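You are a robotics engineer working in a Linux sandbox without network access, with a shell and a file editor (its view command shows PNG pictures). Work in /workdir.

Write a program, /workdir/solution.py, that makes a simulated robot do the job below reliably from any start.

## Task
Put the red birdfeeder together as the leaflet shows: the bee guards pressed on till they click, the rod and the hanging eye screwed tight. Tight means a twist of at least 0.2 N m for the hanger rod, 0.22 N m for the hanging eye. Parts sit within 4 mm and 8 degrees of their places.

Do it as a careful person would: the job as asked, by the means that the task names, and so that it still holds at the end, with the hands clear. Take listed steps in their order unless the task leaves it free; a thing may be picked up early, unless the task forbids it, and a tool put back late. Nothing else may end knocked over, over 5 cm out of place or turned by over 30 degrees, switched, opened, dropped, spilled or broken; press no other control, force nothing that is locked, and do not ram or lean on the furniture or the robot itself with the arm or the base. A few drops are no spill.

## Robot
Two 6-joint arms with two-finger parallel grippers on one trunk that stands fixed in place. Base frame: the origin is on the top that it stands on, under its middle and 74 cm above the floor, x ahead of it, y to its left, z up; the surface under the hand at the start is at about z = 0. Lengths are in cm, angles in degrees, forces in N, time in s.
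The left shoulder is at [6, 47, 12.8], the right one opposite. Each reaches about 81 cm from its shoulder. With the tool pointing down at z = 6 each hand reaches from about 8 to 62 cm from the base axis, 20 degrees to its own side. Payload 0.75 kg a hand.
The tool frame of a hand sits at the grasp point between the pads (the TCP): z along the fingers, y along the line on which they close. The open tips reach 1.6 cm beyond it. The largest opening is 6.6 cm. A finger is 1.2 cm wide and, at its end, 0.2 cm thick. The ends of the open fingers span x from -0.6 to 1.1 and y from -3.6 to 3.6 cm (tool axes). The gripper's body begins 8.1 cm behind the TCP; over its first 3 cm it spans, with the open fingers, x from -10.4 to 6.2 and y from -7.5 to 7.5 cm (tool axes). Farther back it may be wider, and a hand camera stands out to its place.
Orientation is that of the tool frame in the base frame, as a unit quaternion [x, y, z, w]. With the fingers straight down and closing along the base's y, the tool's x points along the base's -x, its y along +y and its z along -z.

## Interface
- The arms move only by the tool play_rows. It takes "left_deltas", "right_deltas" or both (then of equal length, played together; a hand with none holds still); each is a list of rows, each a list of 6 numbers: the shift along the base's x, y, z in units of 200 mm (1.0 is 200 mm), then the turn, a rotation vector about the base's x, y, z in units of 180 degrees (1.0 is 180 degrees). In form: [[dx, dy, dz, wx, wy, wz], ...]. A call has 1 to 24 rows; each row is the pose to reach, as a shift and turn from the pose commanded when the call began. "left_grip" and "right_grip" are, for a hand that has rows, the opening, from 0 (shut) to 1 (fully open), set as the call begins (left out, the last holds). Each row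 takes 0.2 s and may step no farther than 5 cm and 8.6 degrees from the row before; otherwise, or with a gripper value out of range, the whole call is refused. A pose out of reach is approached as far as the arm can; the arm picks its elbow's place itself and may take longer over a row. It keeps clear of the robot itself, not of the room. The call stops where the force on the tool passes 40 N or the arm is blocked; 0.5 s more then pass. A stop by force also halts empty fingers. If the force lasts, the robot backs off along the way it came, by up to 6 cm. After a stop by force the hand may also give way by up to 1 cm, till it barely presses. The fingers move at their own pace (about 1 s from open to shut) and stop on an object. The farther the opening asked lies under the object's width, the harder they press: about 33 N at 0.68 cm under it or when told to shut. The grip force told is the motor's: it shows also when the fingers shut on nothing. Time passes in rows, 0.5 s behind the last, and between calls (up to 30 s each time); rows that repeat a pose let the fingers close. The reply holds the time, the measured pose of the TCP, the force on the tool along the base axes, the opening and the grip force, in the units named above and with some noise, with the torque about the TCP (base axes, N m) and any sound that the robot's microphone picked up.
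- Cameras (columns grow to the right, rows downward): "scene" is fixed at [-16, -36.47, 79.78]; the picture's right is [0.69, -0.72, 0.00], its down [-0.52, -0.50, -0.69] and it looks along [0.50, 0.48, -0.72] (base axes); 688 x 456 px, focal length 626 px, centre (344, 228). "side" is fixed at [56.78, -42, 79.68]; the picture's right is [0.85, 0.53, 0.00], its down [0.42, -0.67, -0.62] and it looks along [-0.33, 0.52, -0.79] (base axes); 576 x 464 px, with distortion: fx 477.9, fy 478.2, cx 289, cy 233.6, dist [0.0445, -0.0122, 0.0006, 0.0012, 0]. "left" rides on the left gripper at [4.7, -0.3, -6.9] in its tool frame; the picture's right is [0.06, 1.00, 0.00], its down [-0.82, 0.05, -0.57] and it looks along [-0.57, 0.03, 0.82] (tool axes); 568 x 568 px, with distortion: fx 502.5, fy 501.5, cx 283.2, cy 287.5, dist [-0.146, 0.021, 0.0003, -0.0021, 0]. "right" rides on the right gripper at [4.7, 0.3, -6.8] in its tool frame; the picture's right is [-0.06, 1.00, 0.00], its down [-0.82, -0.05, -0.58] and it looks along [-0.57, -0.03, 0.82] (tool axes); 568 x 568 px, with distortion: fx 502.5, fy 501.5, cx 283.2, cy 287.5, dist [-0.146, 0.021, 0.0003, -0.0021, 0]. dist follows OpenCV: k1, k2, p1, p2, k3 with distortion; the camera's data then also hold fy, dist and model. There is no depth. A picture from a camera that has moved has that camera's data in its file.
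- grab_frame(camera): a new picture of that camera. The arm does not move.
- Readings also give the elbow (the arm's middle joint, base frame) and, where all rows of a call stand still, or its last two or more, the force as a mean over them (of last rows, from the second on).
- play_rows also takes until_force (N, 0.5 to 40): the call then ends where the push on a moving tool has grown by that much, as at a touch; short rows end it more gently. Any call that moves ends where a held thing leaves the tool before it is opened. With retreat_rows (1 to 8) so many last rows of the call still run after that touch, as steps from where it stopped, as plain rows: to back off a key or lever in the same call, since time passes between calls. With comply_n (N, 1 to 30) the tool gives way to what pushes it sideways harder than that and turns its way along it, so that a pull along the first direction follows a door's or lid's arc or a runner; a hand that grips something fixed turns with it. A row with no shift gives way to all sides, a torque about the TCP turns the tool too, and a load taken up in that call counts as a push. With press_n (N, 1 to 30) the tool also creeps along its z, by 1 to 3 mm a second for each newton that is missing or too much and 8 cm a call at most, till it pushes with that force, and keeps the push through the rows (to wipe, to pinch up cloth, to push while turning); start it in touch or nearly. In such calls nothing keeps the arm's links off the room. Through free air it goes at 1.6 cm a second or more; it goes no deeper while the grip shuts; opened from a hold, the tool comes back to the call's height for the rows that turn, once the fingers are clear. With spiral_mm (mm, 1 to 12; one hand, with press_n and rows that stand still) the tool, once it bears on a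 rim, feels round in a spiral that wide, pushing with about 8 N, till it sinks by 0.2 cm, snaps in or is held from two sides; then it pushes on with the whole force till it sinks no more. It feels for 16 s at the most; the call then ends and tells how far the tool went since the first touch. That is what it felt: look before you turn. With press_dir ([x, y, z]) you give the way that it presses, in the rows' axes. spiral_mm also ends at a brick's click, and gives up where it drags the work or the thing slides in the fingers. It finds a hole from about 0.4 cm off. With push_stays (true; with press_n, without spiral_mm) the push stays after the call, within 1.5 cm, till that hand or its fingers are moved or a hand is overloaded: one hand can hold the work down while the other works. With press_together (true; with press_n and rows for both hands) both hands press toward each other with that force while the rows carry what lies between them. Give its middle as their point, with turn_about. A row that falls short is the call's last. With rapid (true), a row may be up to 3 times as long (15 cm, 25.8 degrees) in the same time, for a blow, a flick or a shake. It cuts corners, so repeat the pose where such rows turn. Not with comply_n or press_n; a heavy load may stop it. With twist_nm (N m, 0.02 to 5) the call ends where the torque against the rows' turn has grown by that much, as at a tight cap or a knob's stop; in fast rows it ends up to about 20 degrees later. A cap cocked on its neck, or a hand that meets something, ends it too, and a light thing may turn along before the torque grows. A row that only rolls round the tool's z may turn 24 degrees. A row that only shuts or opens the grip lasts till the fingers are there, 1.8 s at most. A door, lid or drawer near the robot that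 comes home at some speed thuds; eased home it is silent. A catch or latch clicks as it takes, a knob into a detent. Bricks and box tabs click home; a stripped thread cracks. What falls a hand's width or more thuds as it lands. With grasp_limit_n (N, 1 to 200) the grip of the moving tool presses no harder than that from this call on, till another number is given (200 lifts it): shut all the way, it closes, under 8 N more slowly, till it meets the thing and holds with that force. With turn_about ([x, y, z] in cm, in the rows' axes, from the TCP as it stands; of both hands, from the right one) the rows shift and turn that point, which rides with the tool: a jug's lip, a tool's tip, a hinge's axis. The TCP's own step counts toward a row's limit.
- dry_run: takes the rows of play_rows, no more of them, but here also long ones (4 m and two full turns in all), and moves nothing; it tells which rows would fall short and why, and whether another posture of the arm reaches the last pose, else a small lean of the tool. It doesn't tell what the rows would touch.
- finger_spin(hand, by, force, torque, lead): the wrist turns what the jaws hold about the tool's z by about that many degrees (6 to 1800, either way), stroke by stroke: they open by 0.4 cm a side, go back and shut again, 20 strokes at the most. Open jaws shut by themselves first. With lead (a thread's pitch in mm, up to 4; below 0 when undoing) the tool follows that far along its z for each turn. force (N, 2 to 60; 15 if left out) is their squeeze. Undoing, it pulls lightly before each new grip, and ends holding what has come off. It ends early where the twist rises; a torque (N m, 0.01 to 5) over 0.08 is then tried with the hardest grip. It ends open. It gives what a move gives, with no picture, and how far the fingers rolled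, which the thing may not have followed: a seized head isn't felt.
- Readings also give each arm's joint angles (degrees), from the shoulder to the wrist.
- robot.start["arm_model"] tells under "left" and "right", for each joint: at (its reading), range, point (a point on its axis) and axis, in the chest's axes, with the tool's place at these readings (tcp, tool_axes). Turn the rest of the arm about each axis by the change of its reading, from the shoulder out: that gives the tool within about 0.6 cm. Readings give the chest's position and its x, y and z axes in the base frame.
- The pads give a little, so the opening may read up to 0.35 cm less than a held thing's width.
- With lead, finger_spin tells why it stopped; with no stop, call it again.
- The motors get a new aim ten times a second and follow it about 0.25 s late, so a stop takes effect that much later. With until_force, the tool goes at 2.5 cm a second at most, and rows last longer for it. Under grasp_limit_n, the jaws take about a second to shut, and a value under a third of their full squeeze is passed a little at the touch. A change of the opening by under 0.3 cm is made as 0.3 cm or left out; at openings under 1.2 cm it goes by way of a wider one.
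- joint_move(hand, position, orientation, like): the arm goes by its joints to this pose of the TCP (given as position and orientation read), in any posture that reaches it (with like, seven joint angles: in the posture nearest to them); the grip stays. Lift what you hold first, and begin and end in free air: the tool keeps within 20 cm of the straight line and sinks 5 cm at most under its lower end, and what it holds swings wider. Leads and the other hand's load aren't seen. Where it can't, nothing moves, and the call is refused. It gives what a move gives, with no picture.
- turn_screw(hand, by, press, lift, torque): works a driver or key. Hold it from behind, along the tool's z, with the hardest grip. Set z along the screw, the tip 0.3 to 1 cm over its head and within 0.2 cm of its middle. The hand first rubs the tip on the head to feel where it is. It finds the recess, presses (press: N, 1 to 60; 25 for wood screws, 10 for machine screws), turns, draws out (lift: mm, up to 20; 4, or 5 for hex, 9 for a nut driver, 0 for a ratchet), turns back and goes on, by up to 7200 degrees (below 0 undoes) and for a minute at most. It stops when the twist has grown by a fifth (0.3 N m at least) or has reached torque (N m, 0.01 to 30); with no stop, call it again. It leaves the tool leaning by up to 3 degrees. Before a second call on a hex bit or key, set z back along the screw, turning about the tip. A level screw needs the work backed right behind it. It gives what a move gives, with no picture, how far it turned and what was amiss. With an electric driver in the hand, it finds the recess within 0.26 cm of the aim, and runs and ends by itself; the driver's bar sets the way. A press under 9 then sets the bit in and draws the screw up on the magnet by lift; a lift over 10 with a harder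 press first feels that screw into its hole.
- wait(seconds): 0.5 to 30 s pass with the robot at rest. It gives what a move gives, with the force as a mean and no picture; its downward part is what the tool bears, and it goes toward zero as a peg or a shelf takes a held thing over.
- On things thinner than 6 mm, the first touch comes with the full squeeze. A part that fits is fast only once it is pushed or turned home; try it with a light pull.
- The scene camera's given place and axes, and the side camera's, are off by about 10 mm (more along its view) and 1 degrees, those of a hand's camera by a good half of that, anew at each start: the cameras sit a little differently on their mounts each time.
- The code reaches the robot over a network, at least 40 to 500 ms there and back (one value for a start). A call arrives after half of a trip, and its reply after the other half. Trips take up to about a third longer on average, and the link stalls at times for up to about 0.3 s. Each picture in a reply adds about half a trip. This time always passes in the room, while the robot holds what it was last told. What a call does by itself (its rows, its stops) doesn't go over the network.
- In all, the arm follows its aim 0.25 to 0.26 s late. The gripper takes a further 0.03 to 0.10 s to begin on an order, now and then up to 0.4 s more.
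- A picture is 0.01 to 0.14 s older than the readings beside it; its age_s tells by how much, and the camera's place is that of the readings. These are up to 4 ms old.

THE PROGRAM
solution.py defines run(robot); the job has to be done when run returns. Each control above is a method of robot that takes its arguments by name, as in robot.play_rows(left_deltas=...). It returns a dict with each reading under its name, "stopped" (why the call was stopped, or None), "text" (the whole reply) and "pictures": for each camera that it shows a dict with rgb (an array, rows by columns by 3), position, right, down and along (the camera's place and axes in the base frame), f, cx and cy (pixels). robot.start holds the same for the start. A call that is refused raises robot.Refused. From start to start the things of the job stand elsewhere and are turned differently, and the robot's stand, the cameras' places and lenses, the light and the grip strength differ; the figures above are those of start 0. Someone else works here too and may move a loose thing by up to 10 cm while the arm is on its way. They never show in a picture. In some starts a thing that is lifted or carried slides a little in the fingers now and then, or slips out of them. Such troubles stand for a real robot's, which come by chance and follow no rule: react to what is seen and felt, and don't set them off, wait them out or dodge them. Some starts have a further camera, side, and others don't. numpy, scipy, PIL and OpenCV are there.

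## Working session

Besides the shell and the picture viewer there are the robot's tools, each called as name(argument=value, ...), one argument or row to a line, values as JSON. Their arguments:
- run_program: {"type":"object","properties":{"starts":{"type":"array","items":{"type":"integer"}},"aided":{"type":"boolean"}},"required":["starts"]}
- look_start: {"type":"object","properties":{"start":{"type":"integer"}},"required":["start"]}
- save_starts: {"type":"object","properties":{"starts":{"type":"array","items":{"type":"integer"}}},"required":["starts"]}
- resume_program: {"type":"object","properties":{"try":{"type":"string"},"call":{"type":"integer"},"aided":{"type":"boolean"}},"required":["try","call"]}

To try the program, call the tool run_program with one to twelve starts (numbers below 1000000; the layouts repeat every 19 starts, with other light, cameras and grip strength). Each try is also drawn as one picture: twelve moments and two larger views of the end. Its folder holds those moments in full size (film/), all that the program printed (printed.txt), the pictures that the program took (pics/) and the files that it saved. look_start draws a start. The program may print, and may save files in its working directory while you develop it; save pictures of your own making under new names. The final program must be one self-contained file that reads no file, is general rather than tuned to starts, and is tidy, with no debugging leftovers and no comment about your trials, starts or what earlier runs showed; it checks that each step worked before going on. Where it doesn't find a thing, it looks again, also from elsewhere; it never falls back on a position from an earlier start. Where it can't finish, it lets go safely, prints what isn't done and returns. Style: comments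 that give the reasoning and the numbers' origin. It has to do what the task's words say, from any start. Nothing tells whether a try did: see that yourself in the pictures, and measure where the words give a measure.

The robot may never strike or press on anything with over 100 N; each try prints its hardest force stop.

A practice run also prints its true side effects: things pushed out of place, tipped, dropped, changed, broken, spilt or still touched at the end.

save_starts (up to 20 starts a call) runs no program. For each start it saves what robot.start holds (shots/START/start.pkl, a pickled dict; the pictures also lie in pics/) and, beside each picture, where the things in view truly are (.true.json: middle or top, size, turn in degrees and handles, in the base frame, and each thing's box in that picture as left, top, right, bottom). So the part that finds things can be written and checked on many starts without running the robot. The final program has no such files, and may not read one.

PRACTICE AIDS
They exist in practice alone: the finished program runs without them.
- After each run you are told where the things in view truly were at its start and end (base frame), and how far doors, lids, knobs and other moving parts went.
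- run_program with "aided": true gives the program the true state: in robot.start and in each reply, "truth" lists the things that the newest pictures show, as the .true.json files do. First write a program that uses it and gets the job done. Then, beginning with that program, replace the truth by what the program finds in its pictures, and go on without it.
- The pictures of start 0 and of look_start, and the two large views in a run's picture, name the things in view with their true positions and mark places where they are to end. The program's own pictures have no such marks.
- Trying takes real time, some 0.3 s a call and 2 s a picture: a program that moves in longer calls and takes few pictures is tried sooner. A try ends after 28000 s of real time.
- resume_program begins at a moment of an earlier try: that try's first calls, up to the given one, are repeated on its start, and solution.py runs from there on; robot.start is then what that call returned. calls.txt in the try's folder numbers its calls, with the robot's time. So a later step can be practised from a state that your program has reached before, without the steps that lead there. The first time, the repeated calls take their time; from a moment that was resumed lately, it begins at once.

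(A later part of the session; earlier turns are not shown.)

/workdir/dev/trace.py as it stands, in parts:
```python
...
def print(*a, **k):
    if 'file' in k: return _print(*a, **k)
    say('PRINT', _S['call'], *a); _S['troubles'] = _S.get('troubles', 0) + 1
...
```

run_program(
  starts=[114,115,116,117,118,119,120,121,122,123,124,125],
  aided=false,
)

```text
start 114: the program ran to its end; ended at 1095 s after 633 calls; force stops 0; side effects: none; picture: runs/035_start114/film.png
truly, at the start (base frame, cm): nectar dish middle [28.1, 19.8, 3.4], turned -5.0 degrees; feeder cover middle [35.0, 43.7, 1.5], turned 90.0 degrees; feeder flower middle [19.9, 4.1, 0.7], turned -106.0 degrees; feeder flower middle [53.5, -11.8, 0.7], turned -121.0 degrees; feeder flower middle [40.1, -12.5, 0.7], turned -47.0 degrees; feeder flower middle [46.6, -3.1, 0.7], turned -19.0 degrees; feeder flower middle [38.8, -5.3, 0.7], turned -101.0 degrees; ant moat middle [51.4, 45.4, 1.3], turned 118.0 degrees; bee guard middle [31.4, 5.7, 0.9], turned -106.0 degrees; bee guard middle [18.1, -3.0, 0.9], turned -1.0 degrees; bee guard middle [26.8, -13.6, 0.9], turned -170.0 degrees; bee guard middle [42.7, -19.5, 0.9], turned 169.0 degrees; bee guard middle [32.5, -10.8, 0.9], turned -152.0 degrees; hanger rod middle [46.8, 28.6, 5.5], turned 54.0 degrees; hanging eye middle [39.7, 3.8, 1.2], turned 116.0 degrees; foam sieve middle [24.0, -28.0, 1.4], turned -90.0 degrees
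truly, at the end (base frame, cm): nectar dish middle [26.8, 21.6, 3.4], turned -111.0 degrees; feeder cover middle [26.9, 21.6, 4.1], turned -44.0 degrees; feeder flower middle [29.2, 17.3, 4.5], turned 178.0 degrees; feeder flower middle [31.7, 22.5, 4.5], turned -151.0 degrees; feeder flower middle [23.5, 18.0, 4.5], turned -124.0 degrees; feeder flower middle [22.4, 23.7, 4.4], turned -109.0 degrees; feeder flower middle [27.5, 26.5, 4.5], turned 159.0 degrees; ant moat middle [26.9, 21.6, 14.0], turned 27.0 degrees; bee guard middle [31.8, 22.5, 5.5], turned 162.0 degrees; bee guard middle [29.2, 17.2, 5.5], turned -80.0 degrees; bee guard middle [27.5, 26.5, 5.5], turned 100.0 degrees; bee guard middle [22.4, 23.8, 5.5], turned 124.0 degrees; bee guard middle [23.4, 18.0, 5.5], turned 118.0 degrees; hanger rod middle [26.8, 21.6, 11.0], turned -82.0 degrees; hanging eye middle [26.8, 21.5, 17.9], turned 99.0 degrees; juicer base middle [34.0, -58.0, 7.6], turned -90.0 degrees
The feeder is put together.

start 115: the program ran to its end; ended at 1045 s after 748 calls; force stops 0; side effects: none; picture: runs/035_start115/film.png
truly, at the start (base frame, cm): nectar dish middle [41.0, -7.7, 3.4], turned -95.0 degrees; feeder cover middle [22.6, 21.8, 1.5], turned 22.0 degrees; feeder flower middle [30.1, -27.3, 0.7], turned 89.0 degrees; feeder flower middle [42.0, -37.2, 0.7], turned -94.0 degrees; feeder flower middle [29.1, -35.6, 0.7], turned 16.0 degrees; feeder flower middle [26.4, -4.3, 0.7], turned -27.0 degrees; feeder flower middle [20.6, 0.4, 0.7], turned 0.0 degrees; ant moat middle [46.5, 21.0, 1.3], turned -180.0 degrees; bee guard middle [21.7, -35.8, 0.9], turned -17.0 degrees; bee guard middle [5.8, -8.5, 0.9], turned -159.0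 degrees; bee guard middle [21.7, -28.2, 0.9], turned -124.0 degrees; bee guard middle [46.0, -31.8, 0.9], turned -87.0 degrees; bee guard middle [39.5, -29.4, 0.9], turned 79.0 degrees; hanger rod middle [34.4, 7.5, 5.5], turned 72.0 degrees; hanging eye middle [51.2, -27.9, 1.2], turned -84.0 degrees; foam sieve middle [24.0, -48.0, 1.4], turned -90.0 degrees
truly, at the end (base frame, cm): nectar dish middle [37.2, -9.7, 3.4], turned -77.0 degrees; feeder cover middle [37.2, -9.6, 4.1], turned -3.0 degrees; feeder flower middle [34.5, -5.3, 4.5], turned 90.0 degrees; feeder flower middle [32.3, -10.8, 4.4], turned -27.0 degrees; feeder flower middle [40.4, -5.7, 4.5], turned 34.0 degrees; feeder flower middle [36.9, -14.5, 4.5], turned 55.0 degrees; feeder flower middle [41.8, -11.4, 4.5], turned -6.0 degrees; ant moat middle [37.3, -9.7, 14.0], turned 88.0 degrees; bee guard middle [40.4, -5.7, 5.5], turned 107.0 degrees; bee guard middle [32.3, -10.9, 5.5], turned -48.0 degrees; bee guard middle [34.5, -5.4, 5.5], turned -163.0 degrees; bee guard middle [36.9, -14.6, 5.5], turned -39.0 degrees; bee guard middle [41.8, -11.4, 5.5], turned 113.0 degrees; hanger rod middle [37.2, -9.7, 11.0], turned -73.0 degrees; hanging eye middle [37.2, -9.7, 17.9], turned -150.0 degrees; purple arched cover middle [34.0, 46.4, 1.9], turned -140.0 degrees
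Trouble: the flower has moved in the fingers.
Trouble: the rod has moved in the fingers.
Trouble: the rod isn't where it was.
The feeder is put together.

start 116: the program ran to its end; ended at 925 s after 643 calls; force stops 0; side effects: none; picture: runs/035_start116/film.png
truly, at the start (base frame, cm): nectar dish middle [33.9, 16.2, 3.4], turned -91.0 degrees; feeder cover middle [26.8, 39.5, 1.5], turned 95.0 degrees; feeder flower middle [12.1, 11.0, 0.7], turned -159.0 degrees; feeder flower middle [25.2, -10.2, 0.7], turned -69.0 degrees; feeder flower middle [21.0, 1.3, 0.7], turned -84.0 degrees; feeder flower middle [16.6, -10.1, 0.7], turned 29.0 degrees; feeder flower middle [52.3, -2.3, 0.7], turned -8.0 degrees; ant moat middle [39.5, 50.4, 1.3], turned 84.0 degrees; bee guard middle [29.2, -22.4, 0.9], turned -17.0 degrees; bee guard middle [15.7, 5.5, 0.9], turned 27.0 degrees; bee guard middle [20.2, 14.9, 0.9], turned -82.0 degrees; bee guard middle [31.9, -4.8, 0.9], turned 33.0 degrees; bee guard middle [50.9, 4.2, 0.9], turned -161.0 degrees; hanger rod middle [50.5, 30.4, 5.5], turned 114.0 degrees; hanging eye middle [49.3, 21.4, 1.2], turned -89.0 degrees; foam sieve middle [24.0, -28.0, 1.4], turned -90.0 degrees
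truly, at the end (base frame, cm): nectar dish middle [31.0, 16.5, 3.4], turned -105.0 degrees; feeder cover middle [31.0, 16.5, 4.1], turned 52.0 degrees; feeder flower middle [35.1, 19.3, 4.5], turned -148.0 degrees; feeder flower middle [26.1, 16.6, 4.4], turned -55.0 degrees; feeder flower middle [29.6, 21.3, 4.4], turned -68.0 degrees; feeder flower middle [34.9, 13.4, 4.5], turned 47.0 degrees; feeder flower middle [29.4, 11.7, 4.5], turned -5.0 degrees; ant moat middle [31.0, 16.5, 14.0], turned 27.0 degrees; bee guard middle [29.3, 11.8, 5.5], turned 16.0 degrees; bee guard middle [35.1, 19.3, 5.5], turned 43.0 degrees; bee guard middle [26.0, 16.6, 5.5], turned -156.0 degrees; bee guard middle [29.6, 21.3, 5.5], turned 36.0 degrees; bee guard middle [35.0, 13.4, 5.5], turned -173.0 degrees; hanger rod middle [31.0, 16.5, 11.0], turned 42.0 degrees; hanging eye middle [31.0, 16.5, 17.9], turned -70.0 degrees; juicer base middle [34.0, -58.0, 7.6], turned -90.0 degrees
Trouble: the flower isn't where it was.
The feeder is put together.

start 117: the program ran to its end; ended at 815 s after 618 calls; force stops 0; side effects: none; picture: runs/035_start117/film.png
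truly, at the start (base frame, cm): nectar dish middle [34.0, -3.0, 3.4], turned -90.0 degrees; feeder cover middle [35.4, 23.6, 1.5], turned 17.0 degrees; feeder flower middle [21.4, -32.7, 0.7], turned -59.0 degrees; feeder flower middle [50.9, -36.1, 0.7], turned -110.0 degrees; feeder flower middle [39.9, -29.9, 0.7], turned -28.0 degrees; feeder flower middle [49.8, 4.4, 0.7], turned -94.0 degrees; feeder flower middle [9.3, -11.2, 0.7], turned 71.0 degrees; ant moat middle [58.4, 25.6, 1.3], turned 166.0 degrees; bee guard middle [26.8, -41.4, 0.9], turned -83.0 degrees; bee guard middle [46.0, -30.0, 0.9], turned 94.0 degrees; bee guard middle [17.1, -18.4, 0.9], turned 111.0 degrees; bee guard middle [7.3, -31.3, 0.9], turned 144.0 degrees; bee guard middle [40.2, -21.2, 0.9], turned -54.0 degrees; hanger rod middle [48.6, 15.0, 5.5], turned 119.0 degrees; hanging eye middle [19.1, -7.8, 1.2], turned -59.0 degrees; foam sieve middle [24.0, -48.0, 1.4], turned -90.0 degrees
truly, at the end (base frame, cm): nectar dish middle [29.2, 3.7, 3.4], turned -154.0 degrees; feeder cover middle [29.3, 3.7, 4.1], turned -59.0 degrees; feeder flower middle [34.2, 3.3, 4.5], turned -14.0 degrees; feeder flower middle [30.4, -1.1, 4.5], turned -126.0 degrees; feeder flower middle [25.1, 1.2, 4.5], turned -72.0 degrees; feeder flower middle [31.2, 8.3, 4.5], turned 146.0 degrees; feeder flower middle [25.5, 6.9, 4.5], turned -4.0 degrees; ant moat middle [29.3, 3.8, 14.0], turned 63.0 degrees; bee guard middle [31.2, 8.3, 5.5], turned -86.0 degrees; bee guard middle [34.3, 3.3, 5.5], turned 60.0 degrees; bee guard middle [30.4, -1.2, 5.5], turned 33.0 degrees; bee guard middle [25.0, 1.1, 5.5], turned -145.0 degrees; bee guard middle [25.5, 7.0, 5.5], turned -89.0 degrees;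 hanger rod middle [29.2, 3.7, 11.0], turned -3.0 degrees; hanging eye middle [29.3, 3.8, 17.9], turned -117.0 degrees; purple arched cover middle [34.1, 46.4, 1.9], turned -140.0 degrees
Trouble: the cover isn't where it was.
The feeder is put together.

start 118: the program ran to its end; ended at 821 s after 639 calls; force stops 1, the hardest at 41 N; side effects: none; picture: runs/035_start118/film.png
truly, at the start (base frame, cm): nectar dish middle [31.3, 5.5, 3.4], turned -94.0 degrees; feeder cover middle [25.7, 30.7, 1.5], turned 74.0 degrees; feeder flower middle [25.5, -27.9, 0.7], turned -174.0 degrees; feeder flower middle [14.5, -17.7, 0.7], turned 34.0 degrees; feeder flower middle [13.6, -1.8, 0.7], turned 125.0 degrees; feeder flower middle [57.6, -23.4, 0.7], turned -17.0 degrees; feeder flower middle [48.7, -8.6, 0.7], turned -140.0 degrees; ant moat middle [48.3, 35.4, 1.3], turned 144.0 degrees; bee guard middle [33.7, -10.9, 0.9], turned -16.0 degrees; bee guard middle [16.3, -31.8, 0.9], turned 63.0 degrees; bee guard middle [30.7, -16.6, 0.9], turned -124.0 degrees; bee guard middle [33.6, -26.6, 0.9], turned 66.0 degrees; bee guard middle [46.4, -3.4, 0.9], turned -6.0 degrees; hanger rod middle [47.1, 20.8, 5.5], turned 106.0 degrees; hanging eye middle [47.1, 4.2, 1.2], turned -100.0 degrees; juicing bowl middle [39.5, -41.3, 3.1], turned -90.0 degrees
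truly, at the end (base frame, cm): nectar dish middle [31.5, 6.9, 3.4], turned -167.0 degrees; feeder cover middle [31.6, 6.9, 4.1], turned -12.0 degrees; feeder flower middle [26.6, 6.3, 4.5], turned 116.0 degrees; feeder flower middle [30.6, 2.0, 4.5], turned -50.0 degrees; feeder flower middle [35.2, 10.3, 4.5], turned 66.0 degrees; feeder flower middle [35.9, 4.4, 4.5], turned 30.0 degrees; feeder flower middle [29.5, 11.4, 4.4], turned 179.0 degrees; ant moat middle [31.5, 6.8, 14.0], turned 61.0 degrees; bee guard middle [35.2, 10.2, 5.5], turned -89.0 degrees; bee guard middle [35.9, 4.4, 5.5], turned 52.0 degrees; bee guard middle [29.5, 11.4, 5.5], turned 178.0 degrees; bee guard middle [26.6, 6.3, 5.5], turned 8.0 degrees; bee guard middle [30.5, 2.0, 5.5], turned -77.0 degrees; hanger rod middle [31.5, 6.9, 11.0], turned -12.0 degrees; hanging eye middle [31.5, 6.9, 17.9], turned -85.0 degrees; red round cover middle [34.0, 47.5, 1.9], turned -90.0 degrees
The feeder is put together.

start 119: the program ran to its end; ended at 970 s after 634 calls; force stops 0; side effects: none; picture: runs/035_start119/film.png
truly, at the start (base frame, cm): nectar dish middle [33.2, 13.1, 3.4], turned -90.0 degrees; feeder cover middle [11.1, 26.6, 1.5], turned -36.0 degrees; feeder flower middle [31.7, -5.8, 0.7], turned 170.0 degrees; feeder flower middle [14.5, -6.9, 0.7], turned -154.0 degrees; feeder flower middle [46.8, -2.2, 0.7], turned 36.0 degrees; feeder flower middle [17.5, 4.4, 0.7], turned -70.0 degrees; feeder flower middle [23.6, -19.1, 0.7], turned 94.0 degrees; ant moat middle [43.0, 52.0, 1.3], turned 32.0 degrees; bee guard middle [21.3, -7.1, 0.9], turned 169.0 degrees; bee guard middle [35.3, -17.1, 0.9], turned -92.0 degrees; bee guard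 middle [11.5, 12.3, 0.9], turned -89.0 degrees; bee guard middle [39.3, -3.4, 0.9], turned -175.0 degrees; bee guard middle [40.9, -7.0, 0.9], turned -58.0 degrees; hanger rod middle [46.8, 34.8, 5.5], turned 84.0 degrees; hanging eye middle [42.1, -16.9, 1.2], turned 50.0 degrees; juicing bowl middle [39.5, -31.3, 3.1], turned -90.0 degrees
truly, at the end (base frame, cm): nectar dish middle [31.3, 14.2, 3.4], turned 178.0 degrees; feeder cover middle [31.3, 14.2, 4.1], turned -98.0 degrees; feeder flower middle [30.5, 19.1, 4.4], turned 78.0 degrees; feeder flower middle [29.1, 9.8, 4.5], turned 145.0 degrees; feeder flower middle [34.8, 10.8, 4.5], turned -66.0 degrees; feeder flower middle [35.7, 16.5, 4.4], turned -133.0 degrees; feeder flower middle [26.3, 15.0, 4.5], turned 18.0 degrees; ant moat middle [31.3, 14.3, 14.0], turned -56.0 degrees; bee guard middle [29.1, 9.7, 5.5], turned 106.0 degrees; bee guard middle [26.3, 14.9, 5.5], turned -167.0 degrees; bee guard middle [35.7, 16.6, 5.5], turned -154.0 degrees; bee guard middle [30.4, 19.2, 5.5], turned 95.0 degrees; bee guard middle [34.9, 10.8, 5.5], turned -136.0 degrees; hanger rod middle [31.3, 14.2, 11.0], turned -65.0 degrees; hanging eye middle [31.3, 14.2, 17.9], turned 90.0 degrees; juicer base middle [34.0, -58.0, 7.6], turned -90.0 degrees
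The feeder is put together.

start 120: the program ran to its end; ended at 865 s after 660 calls; force stops 0; side effects: none; picture: runs/035_start120/film.png
truly, at the start (base frame, cm): nectar dish middle [38.1, -0.2, 3.4], turned 177.0 degrees; feeder cover middle [16.9, 23.0, 1.5], turned -18.0 degrees; feeder flower middle [48.3, -25.3, 0.7], turned 59.0 degrees; feeder flower middle [23.1, -14.6, 0.7], turned -19.0 degrees; feeder flower middle [36.1, -14.9, 0.7], turned 97.0 degrees; feeder flower middle [22.9, -35.4, 0.7], turned 111.0 degrees; feeder flower middle [30.8, -20.8, 0.7], turned -147.0 degrees; ant moat middle [40.2, 22.3, 1.3], turned 128.0 degrees; bee guard middle [22.1, 4.8, 0.9], turned 58.0 degrees; bee guard middle [47.8, -14.6, 0.9], turned 46.0 degrees; bee guard middle [40.8, -28.9, 0.9], turned 60.0 degrees; bee guard middle [6.2, -11.5, 0.9], turned -98.0 degrees; bee guard middle [37.7, -22.4, 0.9], turned -100.0 degrees; hanger rod middle [47.7, 13.7, 5.5], turned 119.0 degrees; hanging eye middle [56.8, -21.8, 1.2], turned 110.0 degrees; foam sieve middle [24.0, -43.0, 1.4], turned -90.0 degrees
truly, at the end (base frame, cm): nectar dish middle [33.6, 6.8, 3.4], turned 161.0 degrees; feeder cover middle [33.6, 6.7, 4.1], turned -93.0 degrees; feeder flower middle [28.7, 7.0, 4.5], turned 14.0 degrees; feeder flower middle [37.4, 3.6, 4.5], turned -66.0 degrees; feeder flower middle [31.9, 2.1, 4.5], turned 38.0 degrees; feeder flower middle [37.8, 9.4, 4.4], turned 94.0 degrees; feeder flower middle [32.3, 11.5, 4.4], turned 163.0 degrees; ant moat middle [33.7, 6.8, 14.0], turned 40.0 degrees; bee guard middle [37.8, 9.4, 5.5], turned -80.0 degrees; bee guard middle [31.8, 2.1, 5.5], turned -17.0 degrees; bee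 guard middle [28.6, 7.0, 5.5], turned 11.0 degrees; bee guard middle [37.5, 3.6, 5.5], turned -88.0 degrees; bee guard middle [32.3, 11.6, 5.5], turned -162.0 degrees; hanger rod middle [33.6, 6.8, 11.0], turned 12.0 degrees; hanging eye middle [33.6, 6.7, 17.9], turned 93.0 degrees; juicing bowl middle [39.5, -46.4, 3.1], turned -90.0 degrees
The feeder is put together.

start 121: the program ran to its end; ended at 934 s after 649 calls; force stops 0; side effects: none; picture: runs/035_start121/film.png
truly, at the start (base frame, cm): nectar dish middle [29.7, 6.8, 3.4], turned -99.0 degrees; feeder cover middle [15.0, 29.4, 1.5], turned -18.0 degrees; feeder flower middle [11.9, -10.9, 0.7], turned -52.0 degrees; feeder flower middle [41.8, -13.5, 0.7], turned 0.0 degrees; feeder flower middle [21.2, -16.6, 0.7], turned -34.0 degrees; feeder flower middle [49.4, -19.5, 0.7], turned 101.0 degrees; feeder flower middle [34.5, -20.7, 0.7], turned -32.0 degrees; ant moat middle [57.3, 25.4, 1.3], turned 153.0 degrees; bee guard middle [18.0, -22.4, 0.9], turned 146.0 degrees; bee guard middle [45.5, 9.9, 0.9], turned -27.0 degrees; bee guard middle [36.7, -26.2, 0.9], turned -41.0 degrees; bee guard middle [40.7, -21.2, 0.9], turned -145.0 degrees; bee guard middle [15.5, -17.8, 0.9], turned -140.0 degrees; hanger rod middle [48.9, 17.8, 5.5], turned 98.0 degrees; hanging eye middle [31.1, -13.7, 1.2], turned 41.0 degrees; juicing bowl middle [39.5, -41.4, 3.1], turned -90.0 degrees
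truly, at the end (base frame, cm): nectar dish middle [28.4, 6.9, 3.4], turned -129.0 degrees; feeder cover middle [28.3, 6.9, 4.1], turned -33.0 degrees; feeder flower middle [33.0, 8.7, 4.5], turned -55.0 degrees; feeder flower middle [31.5, 3.1, 4.5], turned -10.0 degrees; feeder flower middle [28.1, 11.9, 4.4], turned -59.0 degrees; feeder flower middle [25.6, 2.7, 4.5], turned 42.0 degrees; feeder flower middle [23.5, 8.2, 4.4], turned -106.0 degrees; ant moat middle [28.5, 6.9, 14.0], turned -33.0 degrees; bee guard middle [31.5, 3.0, 5.5], turned 115.0 degrees; bee guard middle [33.0, 8.7, 5.5], turned -14.0 degrees; bee guard middle [25.6, 2.7, 5.5], turned -53.0 degrees; bee guard middle [23.5, 8.2, 5.5], turned 171.0 degrees; bee guard middle [28.1, 11.9, 5.5], turned -167.0 degrees; hanger rod middle [28.4, 6.9, 11.0], turned 8.0 degrees; hanging eye middle [28.4, 6.9, 17.9], turned -82.0 degrees; red round cover middle [34.0, 47.5, 1.9], turned -90.0 degrees
Trouble: the flower isn't where it was.
The feeder is put together.

start 122: the program ran to its end; ended at 1050 s after 706 calls; force stops 0; side effects: none; picture: runs/035_start122/film.png
truly, at the start (base frame, cm): nectar dish middle [30.3, 17.9, 3.4], turned -84.0 degrees; feeder cover middle [32.6, 38.9, 1.5], turned -98.0 degrees; feeder flower middle [17.3, -17.6, 0.7], turned -122.0 degrees; feeder flower middle [23.4, -12.2, 0.7], turned 87.0 degrees; feeder flower middle [30.1, 2.5, 0.7], turned -115.0 degrees; feeder flower middle [40.2, -18.9, 0.7], turned -44.0 degrees; feeder flower middle [5.8, 13.8, 0.7], turned -103.0 degrees; ant moat middle [46.6, 41.4, 1.3], turned -151.0 degrees; bee guard middle [39.6, -8.0, 0.9], turned -162.0 degrees; bee guard middle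 [34.9, -11.9, 0.9], turned -14.0 degrees; bee guard middle [52.7, -13.3, 0.9], turned -19.0 degrees; bee guard middle [6.8, -2.5, 0.9], turned 15.0 degrees; bee guard middle [47.9, 3.4, 0.9], turned -45.0 degrees; hanger rod middle [45.7, 28.9, 5.5], turned 84.0 degrees; hanging eye middle [46.0, 10.1, 1.2], turned -143.0 degrees; foam sieve middle [24.0, -28.0, 1.4], turned -90.0 degrees
truly, at the end (base frame, cm): nectar dish middle [30.2, 19.1, 3.4], turned 38.0 degrees; feeder cover middle [30.2, 19.1, 4.1], turned -5.0 degrees; feeder flower middle [33.4, 22.9, 4.5], turned 14.0 degrees; feeder flower middle [27.6, 23.4, 4.5], turned -140.0 degrees; feeder flower middle [25.3, 18.0, 4.5], turned 19.0 degrees; feeder flower middle [29.7, 14.2, 4.4], turned 110.0 degrees; feeder flower middle [34.7, 17.2, 4.4], turned 3.0 degrees; ant moat middle [30.2, 19.1, 14.0], turned -1.0 degrees; bee guard middle [25.3, 18.0, 5.5], turned 21.0 degrees; bee guard middle [34.8, 17.2, 5.5], turned 92.0 degrees; bee guard middle [29.7, 14.2, 5.5], turned -77.0 degrees; bee guard middle [33.4, 22.9, 5.5], turned 135.0 degrees; bee guard middle [27.6, 23.4, 5.5], turned 78.0 degrees; hanger rod middle [30.2, 19.1, 11.0], turned 174.0 degrees; hanging eye middle [30.2, 19.1, 17.9], turned 136.0 degrees; juicer base middle [34.0, -58.0, 7.6], turned -90.0 degrees
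The feeder is put together.

start 123: the program ran to its end; ended at 931 s after 697 calls; force stops 0; side effects: none; picture: runs/035_start123/film.png
truly, at the start (base frame, cm): nectar dish middle [34.0, 7.0, 3.4], turned -90.0 degrees; feeder cover middle [16.2, 30.8, 1.5], turned 164.0 degrees; feeder flower middle [16.8, 6.5, 0.7], turned 49.0 degrees; feeder flower middle [27.0, -12.3, 0.7], turned -169.0 degrees; feeder flower middle [52.5, -14.6, 0.7], turned 15.0 degrees; feeder flower middle [13.2, -8.9, 0.7], turned -110.0 degrees; feeder flower middle [38.6, 21.4, 0.7], turned 136.0 degrees; ant moat middle [36.2, 37.0, 1.3], turned 83.0 degrees; bee guard middle [46.7, -17.2, 0.9], turned -14.0 degrees; bee guard middle [43.8, -24.3, 0.9], turned -12.0 degrees; bee guard middle [40.2, -6.4, 0.9], turned 32.0 degrees; bee guard middle [16.1, -15.9, 0.9], turned 105.0 degrees; bee guard middle [49.9, 15.1, 0.9], turned 101.0 degrees; hanger rod middle [45.8, 25.3, 5.5], turned 104.0 degrees; hanging eye middle [8.9, -15.8, 1.2], turned -84.0 degrees; birdfeeder leaflet middle [63.8, 11.0, 13.3], turned -91.0 degrees
truly, at the end (base frame, cm): nectar dish middle [33.4, 6.9, 3.4], turned -159.0 degrees; feeder cover middle [33.4, 6.9, 4.1], turned 126.0 degrees; feeder flower middle [37.5, 9.7, 4.5], turned -8.0 degrees; feeder flower middle [32.0, 11.6, 4.4], turned 123.0 degrees; feeder flower middle [28.5, 6.9, 4.4], turned -22.0 degrees; feeder flower middle [37.4, 3.9, 4.5], turned -138.0 degrees; feeder flower middle [31.9, 2.2, 4.5], turned 6.0 degrees; ant moat middle [33.4, 6.9, 14.0], turned 1.0 degrees; bee guard middle [28.4, 6.9, 5.5], turned -105.0 degrees; bee guard middle [31.9, 11.6, 5.5], turned -53.0 degrees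; bee guard middle [37.5, 3.9, 5.5], turned -52.0 degrees; bee guard middle [31.9, 2.1, 5.5], turned 34.0 degrees; bee guard middle [37.5, 9.8, 5.5], turned 64.0 degrees; hanger rod middle [33.4, 6.9, 11.0], turned -25.0 degrees; hanging eye middle [33.4, 6.9, 17.9], turned -67.0 degrees; juicing bowl middle [39.5, -41.4, 3.1], turned -90.0 degrees
Trouble: the bee guard isn't where it was.
Trouble: the rod has moved in the fingers.
The feeder is put together.

start 124: the program ran to its end; ended at 1309 s after 811 calls; force stops 0; side effects: none; picture: runs/035_start124/film.png
truly, at the start (base frame, cm): nectar dish middle [35.2, 6.5, 3.4], turned -84.0 degrees; feeder cover middle [21.4, 29.8, 1.5], turned -46.0 degrees; feeder flower middle [16.4, -18.4, 0.7], turned 24.0 degrees; feeder flower middle [12.1, -3.1, 0.7], turned 94.0 degrees; feeder flower middle [13.6, 4.2, 0.7], turned -148.0 degrees; feeder flower middle [9.3, -25.4, 0.7], turned -136.0 degrees; feeder flower middle [20.7, -6.5, 0.7], turned 77.0 degrees; ant moat middle [38.0, 30.6, 1.3], turned -105.0 degrees; bee guard middle [31.0, -14.2, 0.9], turned -153.0 degrees; bee guard middle [25.1, -11.2, 0.9], turned -43.0 degrees; bee guard middle [49.0, 12.5, 0.9], turned -111.0 degrees; bee guard middle [45.2, -21.9, 0.9], turned 28.0 degrees; bee guard middle [33.1, -19.8, 0.9], turned -47.0 degrees; hanger rod middle [49.0, 21.9, 5.5], turned 116.0 degrees; hanging eye middle [37.4, -12.7, 1.2], turned -155.0 degrees; foam sieve middle [24.0, -38.0, 1.4], turned -90.0 degrees
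truly, at the end (base frame, cm): nectar dish middle [33.0, 5.5, 3.4], turned -104.0 degrees; feeder cover middle [32.9, 5.5, 4.1], turned -79.0 degrees; feeder flower middle [32.3, 0.6, 4.5], turned -173.0 degrees; feeder flower middle [30.5, 9.8, 4.5], turned 102.0 degrees; feeder flower middle [37.4, 3.4, 4.5], turned -123.0 degrees; feeder flower middle [28.1, 4.5, 4.5], turned -169.0 degrees; feeder flower middle [36.3, 9.1, 4.5], turned 88.0 degrees; ant moat middle [33.0, 5.5, 14.0], turned 171.0 degrees; bee guard middle [30.5, 9.9, 5.5], turned 63.0 degrees; bee guard middle [36.3, 9.1, 5.5], turned -33.0 degrees; bee guard middle [37.4, 3.4, 5.5], turned -88.0 degrees; bee guard middle [28.0, 4.6, 5.5], turned 39.0 degrees; bee guard middle [32.3, 0.5, 5.5], turned -47.0 degrees; hanger rod middle [33.0, 5.5, 11.0], turned 46.0 degrees; hanging eye middle [33.0, 5.4, 17.9], turned 100.0 degrees; juicing bowl middle [39.5, -41.3, 3.1], turned -90.0 degrees
Trouble: the fingers didn't close on the flower as they should.
Trouble: the flower isn't where it was.
Trouble: the right arm was stopped on its way.
Trouble: the rod doesn't go on.
Trouble: the rod has moved in the fingers.
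The feeder is put together.

start 125: the program ran to its end; ended at 861 s after 649 calls; force stops 1, the hardest at 47 N; side effects: none; picture: runs/035_start125/film.png
truly, at the start (base frame, cm): nectar dish middle [34.0, 2.0, 3.4], turned -90.0 degrees; feeder cover middle [23.8, 23.1, 1.5], turned 74.0 degrees; feeder flower middle [19.3, 9.3, 0.7], turned -27.0 degrees; feeder flower middle [32.1, -11.9, 0.7], turned -168.0 degrees; feeder flower middle [42.2, -22.0, 0.7], turned 15.0 degrees; feeder flower middle [51.6, -25.1, 0.7], turned 118.0 degrees; feeder flower middle [17.6, -22.3, 0.7], turned 11.0 degrees; ant moat middle [46.7, 39.4, 1.3], turned 13.0 degrees; bee guard middle [49.5, -18.2, 0.9], turned -26.0 degrees; bee guard middle [13.9, -6.8, 0.9], turned -136.0 degrees; bee guard middle [49.7, 5.5, 0.9], turned -177.0 degrees; bee guard middle [44.0, -31.3, 0.9], turned 166.0 degrees; bee guard middle [49.4, -2.7, 0.9], turned 85.0 degrees; hanger rod middle [40.0, 20.8, 5.5], turned 80.0 degrees; hanging eye middle [30.4, -21.3, 1.2], turned 171.0 degrees; foam sieve middle [24.0, -43.0, 1.4], turned -90.0 degrees
truly, at the end (base frame, cm): nectar dish middle [32.1, 5.4, 3.4], turned -156.0 degrees; feeder cover middle [32.2, 5.3, 4.1], turned 10.0 degrees; feeder flower middle [37.1, 4.6, 4.5], turned -126.0 degrees; feeder flower middle [34.4, 9.8, 4.4], turned 157.0 degrees; feeder flower middle [28.6, 8.7, 4.4], turned -35.0 degrees; feeder flower middle [27.8, 3.0, 4.5], turned 70.0 degrees; feeder flower middle [33.1, 0.5, 4.5], turned -51.0 degrees; ant moat middle [32.1, 5.4, 14.0], turned -89.0 degrees; bee guard middle [28.6, 8.8, 5.5], turned -83.0 degrees; bee guard middle [37.1, 4.6, 5.5], turned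 169.0 degrees; bee guard middle [34.4, 9.8, 5.5], turned 101.0 degrees; bee guard middle [27.8, 3.0, 5.5], turned 129.0 degrees; bee guard middle [33.0, 0.4, 5.5], turned 31.0 degrees; hanger rod middle [32.1, 5.4, 11.0], turned -13.0 degrees; hanging eye middle [32.1, 5.4, 17.9], turned 79.0 degrees; juicing bowl middle [39.5, -46.3, 3.1], turned -90.0 degrees
Trouble: the fingers didn't close on the flower as they should.
Trouble: the flower isn't where it was.
The feeder is put together.
```

```bash
cd /workdir; for r in 034_start106 035_start115 035_start123 035_start124 035_start125; do echo == $r; cat runs/$r/printed.txt; ls runs/$r/pics | wc -l; done; grep -h -v "play_rows$\|grab_frame$" runs/03[45]_*/calls.txt | cut -c1-200 | sort | uniq -c | sort -rn | head -20; ls runs/035_start124/pics | head -30
```

```text
== 034_start106
Trouble: the post isn't where it was.
Trouble: the rod has moved in the fingers.
Trouble: the rod has moved in the fingers.
The feeder is put together.
230
== 035_start115
Trouble: the flower has moved in the fingers.
Trouble: the rod has moved in the fingers.
Trouble: the rod isn't where it was.
The feeder is put together.
240
== 035_start123
Trouble: the bee guard isn't where it was.
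Trouble: the rod has moved in the fingers.
The feeder is put together.
222
== 035_start124
Trouble: the fingers didn't close on the flower as they should.
Trouble: the flower isn't where it was.
Trouble: the right arm was stopped on its way.
Trouble: the rod doesn't go on.
Trouble: the rod has moved in the fingers.
The feeder is put together.
250
== 035_start125
Trouble: the fingers didn't close on the flower as they should.
Trouble: the flower isn't where it was.
The feeder is put together.
208
     10 1 0.9 s joint_move
      8 1 0.8 s joint_move
      4 1 1.0 s joint_move
      3 3 4.9 s joint_move
      3 3 4.7 s joint_move
      3 3 4.0 s joint_move
      2 42 85.8 s joint_move
      2 3 5.2 s joint_move
      2 3 5.1 s joint_move
      2 3 4.8 s joint_move
      2 3 4.4 s joint_move
      2 3 4.2 s joint_move
      1 98 140.5 s joint_move
      1 97 152.8 s joint_move
      1 95 168.7 s joint_move
      1 95 161.2 s joint_move
      1 94 156.6 s joint_move
      1 91 164.6 s joint_move
      1 90 131.6 s joint_move
      1 88 154.8 s joint_move
000_left.json
000_left.png
000_right.json
000_right.png
000_scene.json
000_scene.png
000_side.json
000_side.png
007_left.json
007_left.png
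010_left.json
010_left.png
012_left.json
012_left.png
015_left.json
015_left.png
017_left.json
017_left.png
020_left.json
020_left.png
023_left.json
023_left.png
025_left.json
025_left.png
029_right.json
029_right.png
032_right.json
032_right.png
034_right.json
034_right.png
```

View /workdir/runs/035_start124/film.png

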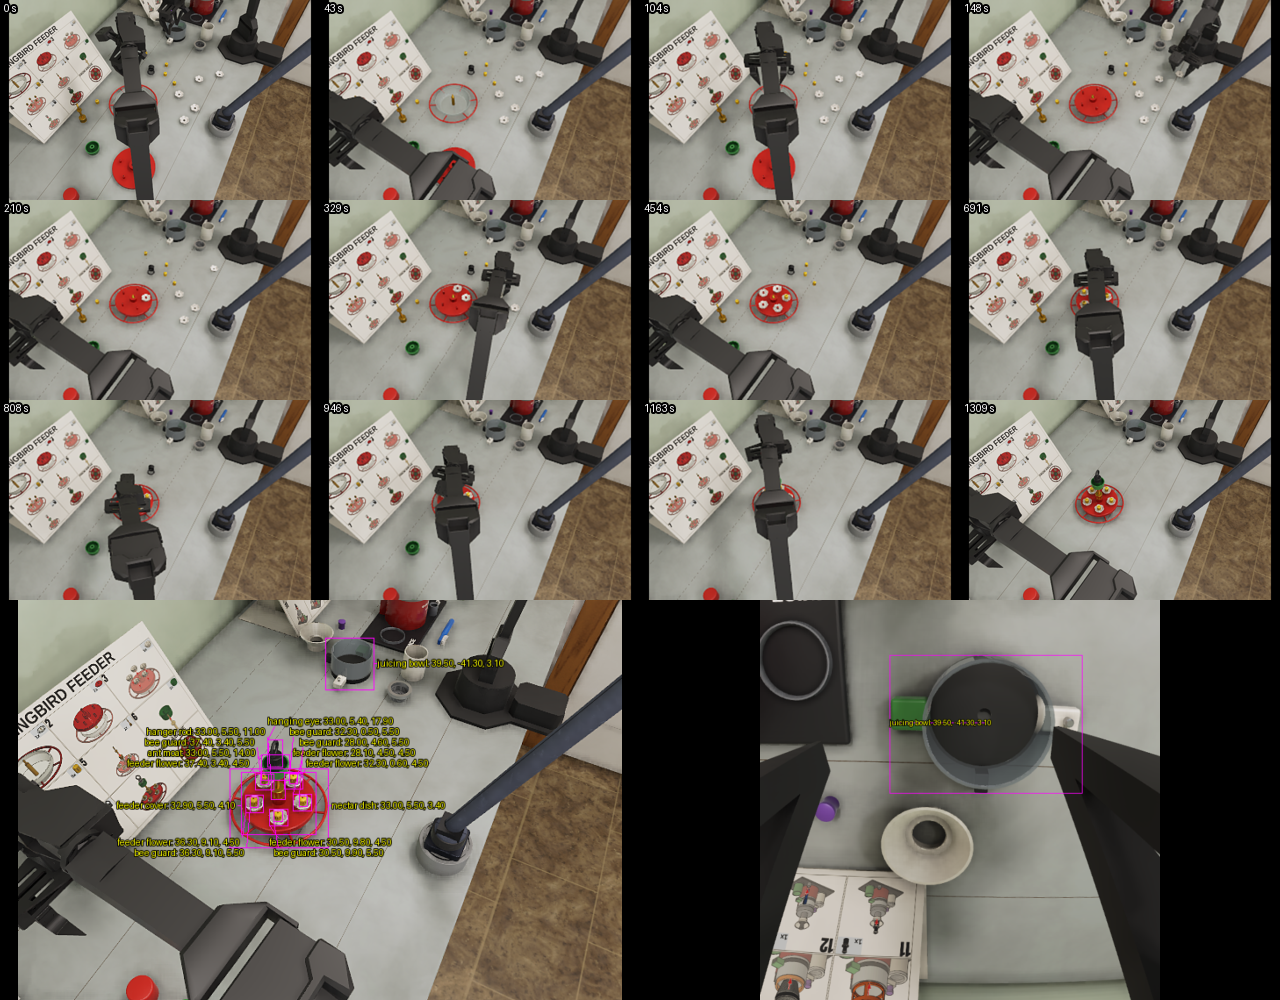

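View /workdir/runs/035_start115/film.png

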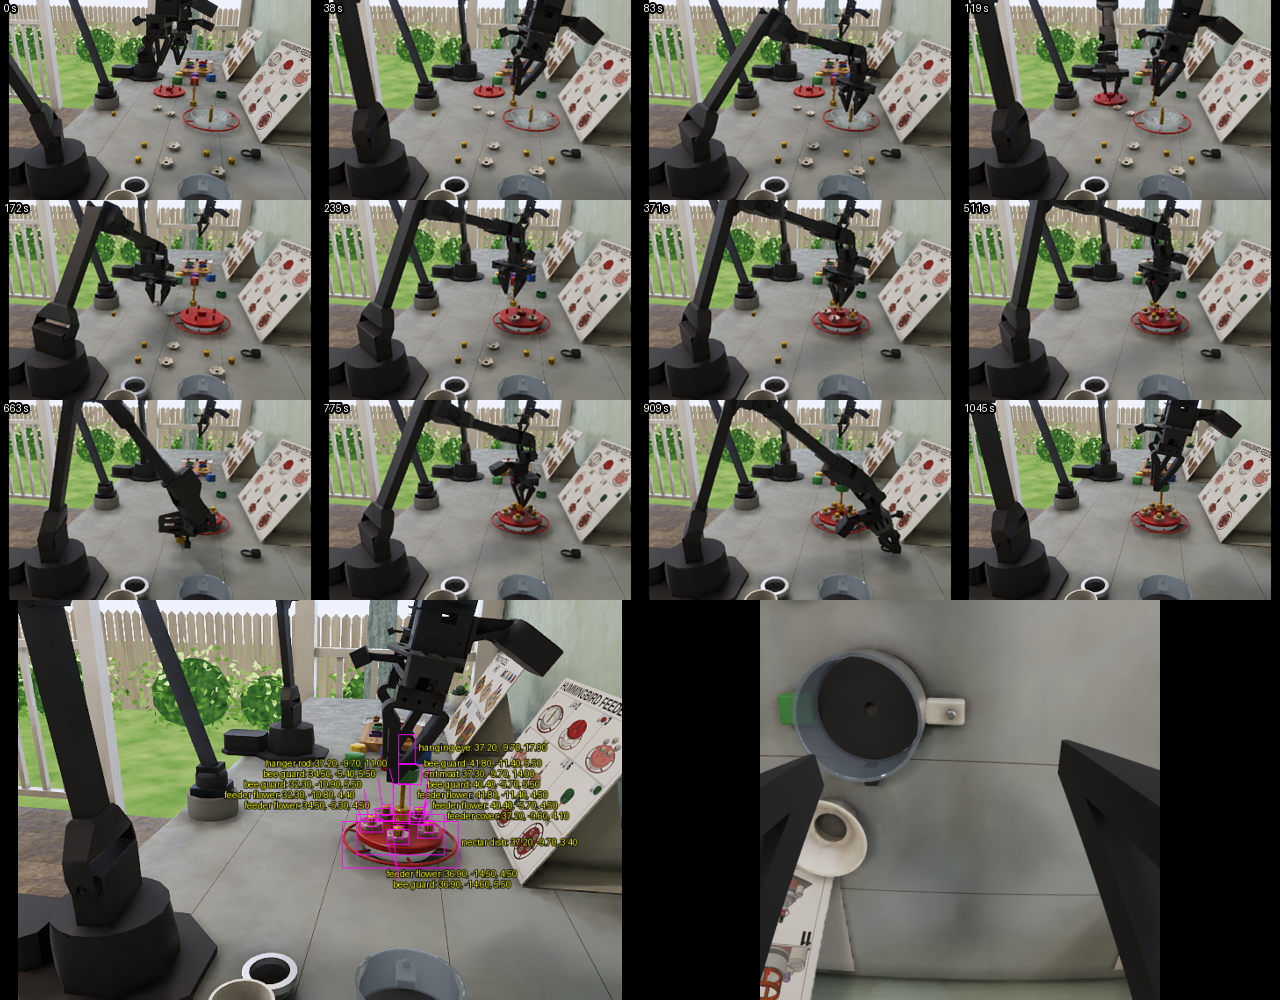

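```bash
cd /workdir && cat > /tmp/mont.py <<'E'
import sys,glob,os,re
from PIL import Image,ImageDraw
run,a,b,out=sys.argv[1],int(sys.argv[2]),int(sys.argv[3]),sys.argv[4]
T={int(l.split()[0]):l.split()[1] for l in open(f'runs/{run}/calls.txt') if l[0].isdigit()}
fs=[f for f in sorted(glob.glob(f'runs/{run}/pics/*.png')) if a<=int(os.path.basename(f).split('_')[0])<=b]
n=len(fs);c=7;s=200
im=Image.new('RGB',(c*s,((n+c-1)//c)*s))
for i,f in enumerate(fs):
    p=Image.open(f).convert('RGB').resize((s,s));k=int(os.path.basename(f).split('_')[0])
    ImageDraw.Draw(p).text((3,3),f'{os.path.basename(f)[:-4]} {T.get(k,"")}s',fill=(0,255,255))
    im.paste(p,(i%c*s,i//c*s))
im.save(out);print(n)
E
awk '$2>640 && $2<1000' runs/035_start124/calls.txt | sed -n '1p;$p'; awk '$2>560 && $2<800' runs/035_start115/calls.txt | sed -n '1p;$p'; awk '$2>148 && $2<330' runs/035_start124/calls.txt | sed -n '1p;$p';  awk '$2>120 && $2<260' runs/035_start125/calls.txt | sed -n '1p;$p'; grep -n "stopped on its way" -B12 -A3 solution.py | head -60
```

```text
394 640.8 s play_rows
626 999.1 s play_rows
428 560.3 s play_rows
581 799.1 s grab_frame
78 148.3 s play_rows
189 329.6 s grab_frame
75 120.9 s play_rows
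184 258.4 s play_rows
1010-        self.arms = [Arm(robot, side) for side in ("left", "right")]
1011-        self.room = Room(self.arms)
1012-        self.busy = None
1013-        self.kinds = [DISH, COVER, FLOWER, GUARD, ROD, MOAT, LYING_EYE]
1014-        self.loose = {kind.name: 5 if kind in (FLOWER, GUARD) else 1 for kind in self.kinds}     # what should be there
1015-        self.lost = {kind.name: SPOTS[2] for kind in self.kinds}        # and where one last went missing
1016-
1017-    def travel(self, arm, p, R, opening=None):
1018-        if self.busy not in (None, arm):
1019-            self.rest(self.busy)
1020-        self.busy = arm
1021-        if arm.follow(self.room.way(arm, (p, R)), opening)["stopped"]:
1022:            raise Trouble(f"the {arm.side} arm was stopped on its way")
1023-
1024-    def rest(self, arm):
1025-        self.travel(arm, *view(arm, *VIEWS[0]), 6.6)
```

```bash
cd /workdir && python3 /tmp/mont.py 035_start124 400 580 /tmp/a.png; python3 /tmp/mont.py 035_start115 440 570 /tmp/b.png; python3 /tmp/mont.py 035_start124 100 215 /tmp/c.png
```

```text
20
18
19
```

View /tmp/a.png

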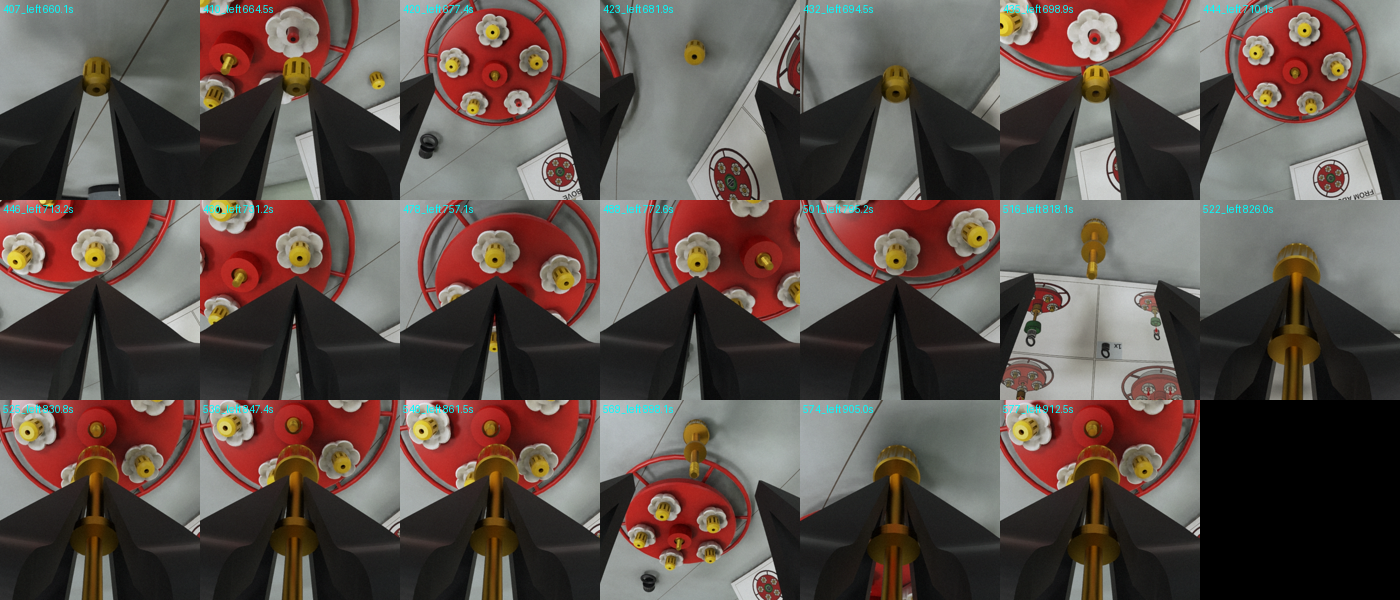

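View /tmp/b.png

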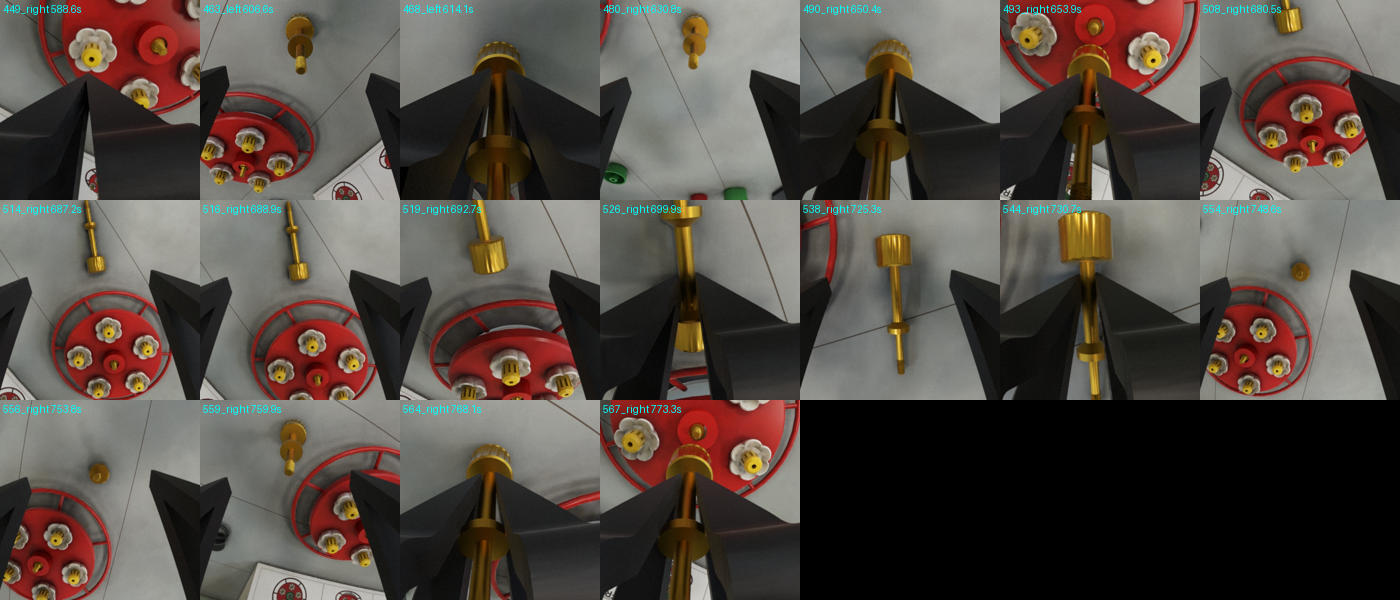

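View /tmp/c.png

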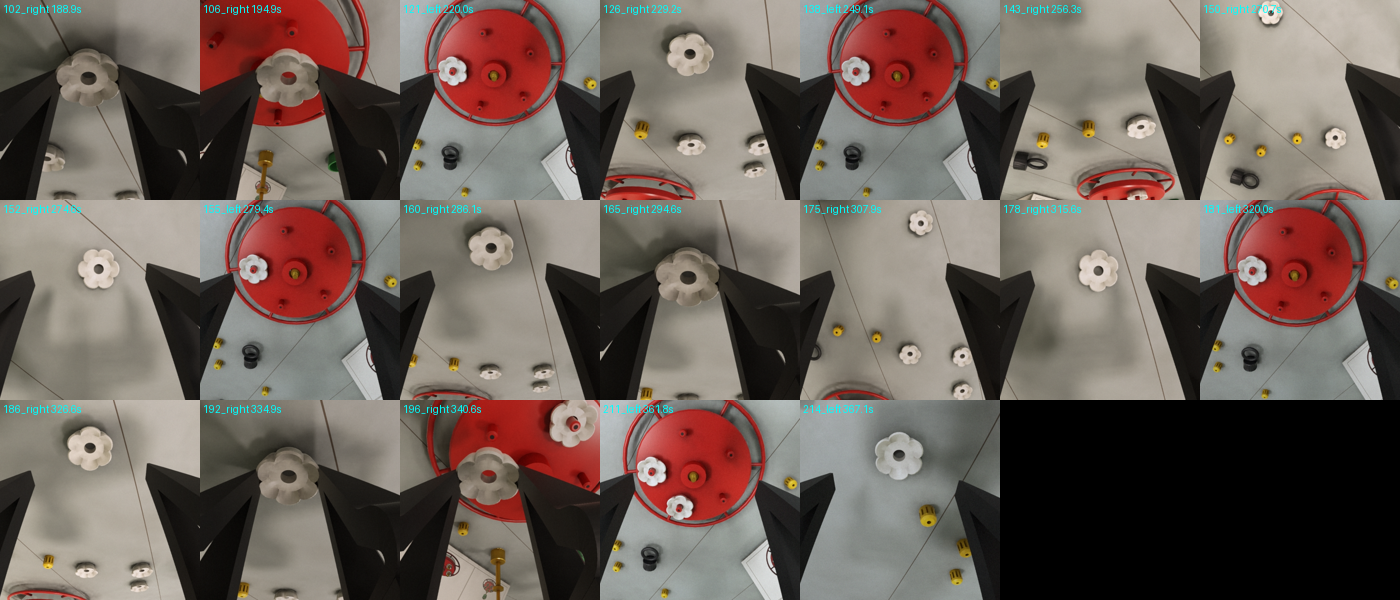

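```bash
cd /workdir && cat > /tmp/gaps.py <<'E'
import sys
for run in sys.argv[1:]:
    L=[l.split() for l in open(f'runs/{run}/calls.txt') if l[0].isdigit()]
    g=[int(l[0]) for l in L if l[3]=='grab_frame']
    print(run,' '.join(f'{a}:{b-a}' for a,b in zip(g,g[1:]) if b-a>=11))
E
python3 /tmp/gaps.py 034_start109 035_start118 035_start125; python3 /tmp/mont.py 035_start125 85 200 /tmp/a.png; python3 /tmp/mont.py 035_start115 85 260 /tmp/b.png; python3 /tmp/mont.py 034_start106 480 620 /tmp/c.png; python3 /tmp/mont.py 035_start123 470 560 /tmp/d.png
python3 - <<'E'
from PIL import Image
for o,fs in (('/tmp/e.png',['/tmp/a.png','/tmp/b.png']),('/tmp/f.png',['/tmp/c.png','/tmp/d.png'])):
    ims=[Image.open(f) for f in fs];im=Image.new('RGB',(1400,sum(i.height+12 for i in ims)),'white');y=0
    for i in ims: im.paste(i,(0,y));y+=i.height+12
    im.save(o)
E
```

```text
034_start109 52:13 170:11 181:12 227:11 272:11 291:11 312:11 372:19 391:15 423:11 434:13 464:11 482:12 502:12 524:12 552:11
035_start118 98:13 125:15 154:11 179:11 201:11 245:12 292:11 313:11 326:13 349:12 361:19 380:14 420:13 447:16 463:13 476:22 528:11 545:12 572:13 585:11 596:11
035_start125 134:11 148:12 189:14 218:13 243:11 269:13 320:11 343:11 356:12 368:14 382:17 399:11 410:13 449:16 497:12 520:11 542:11 570:11 581:12 593:13 606:12
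17
26
15
7
```

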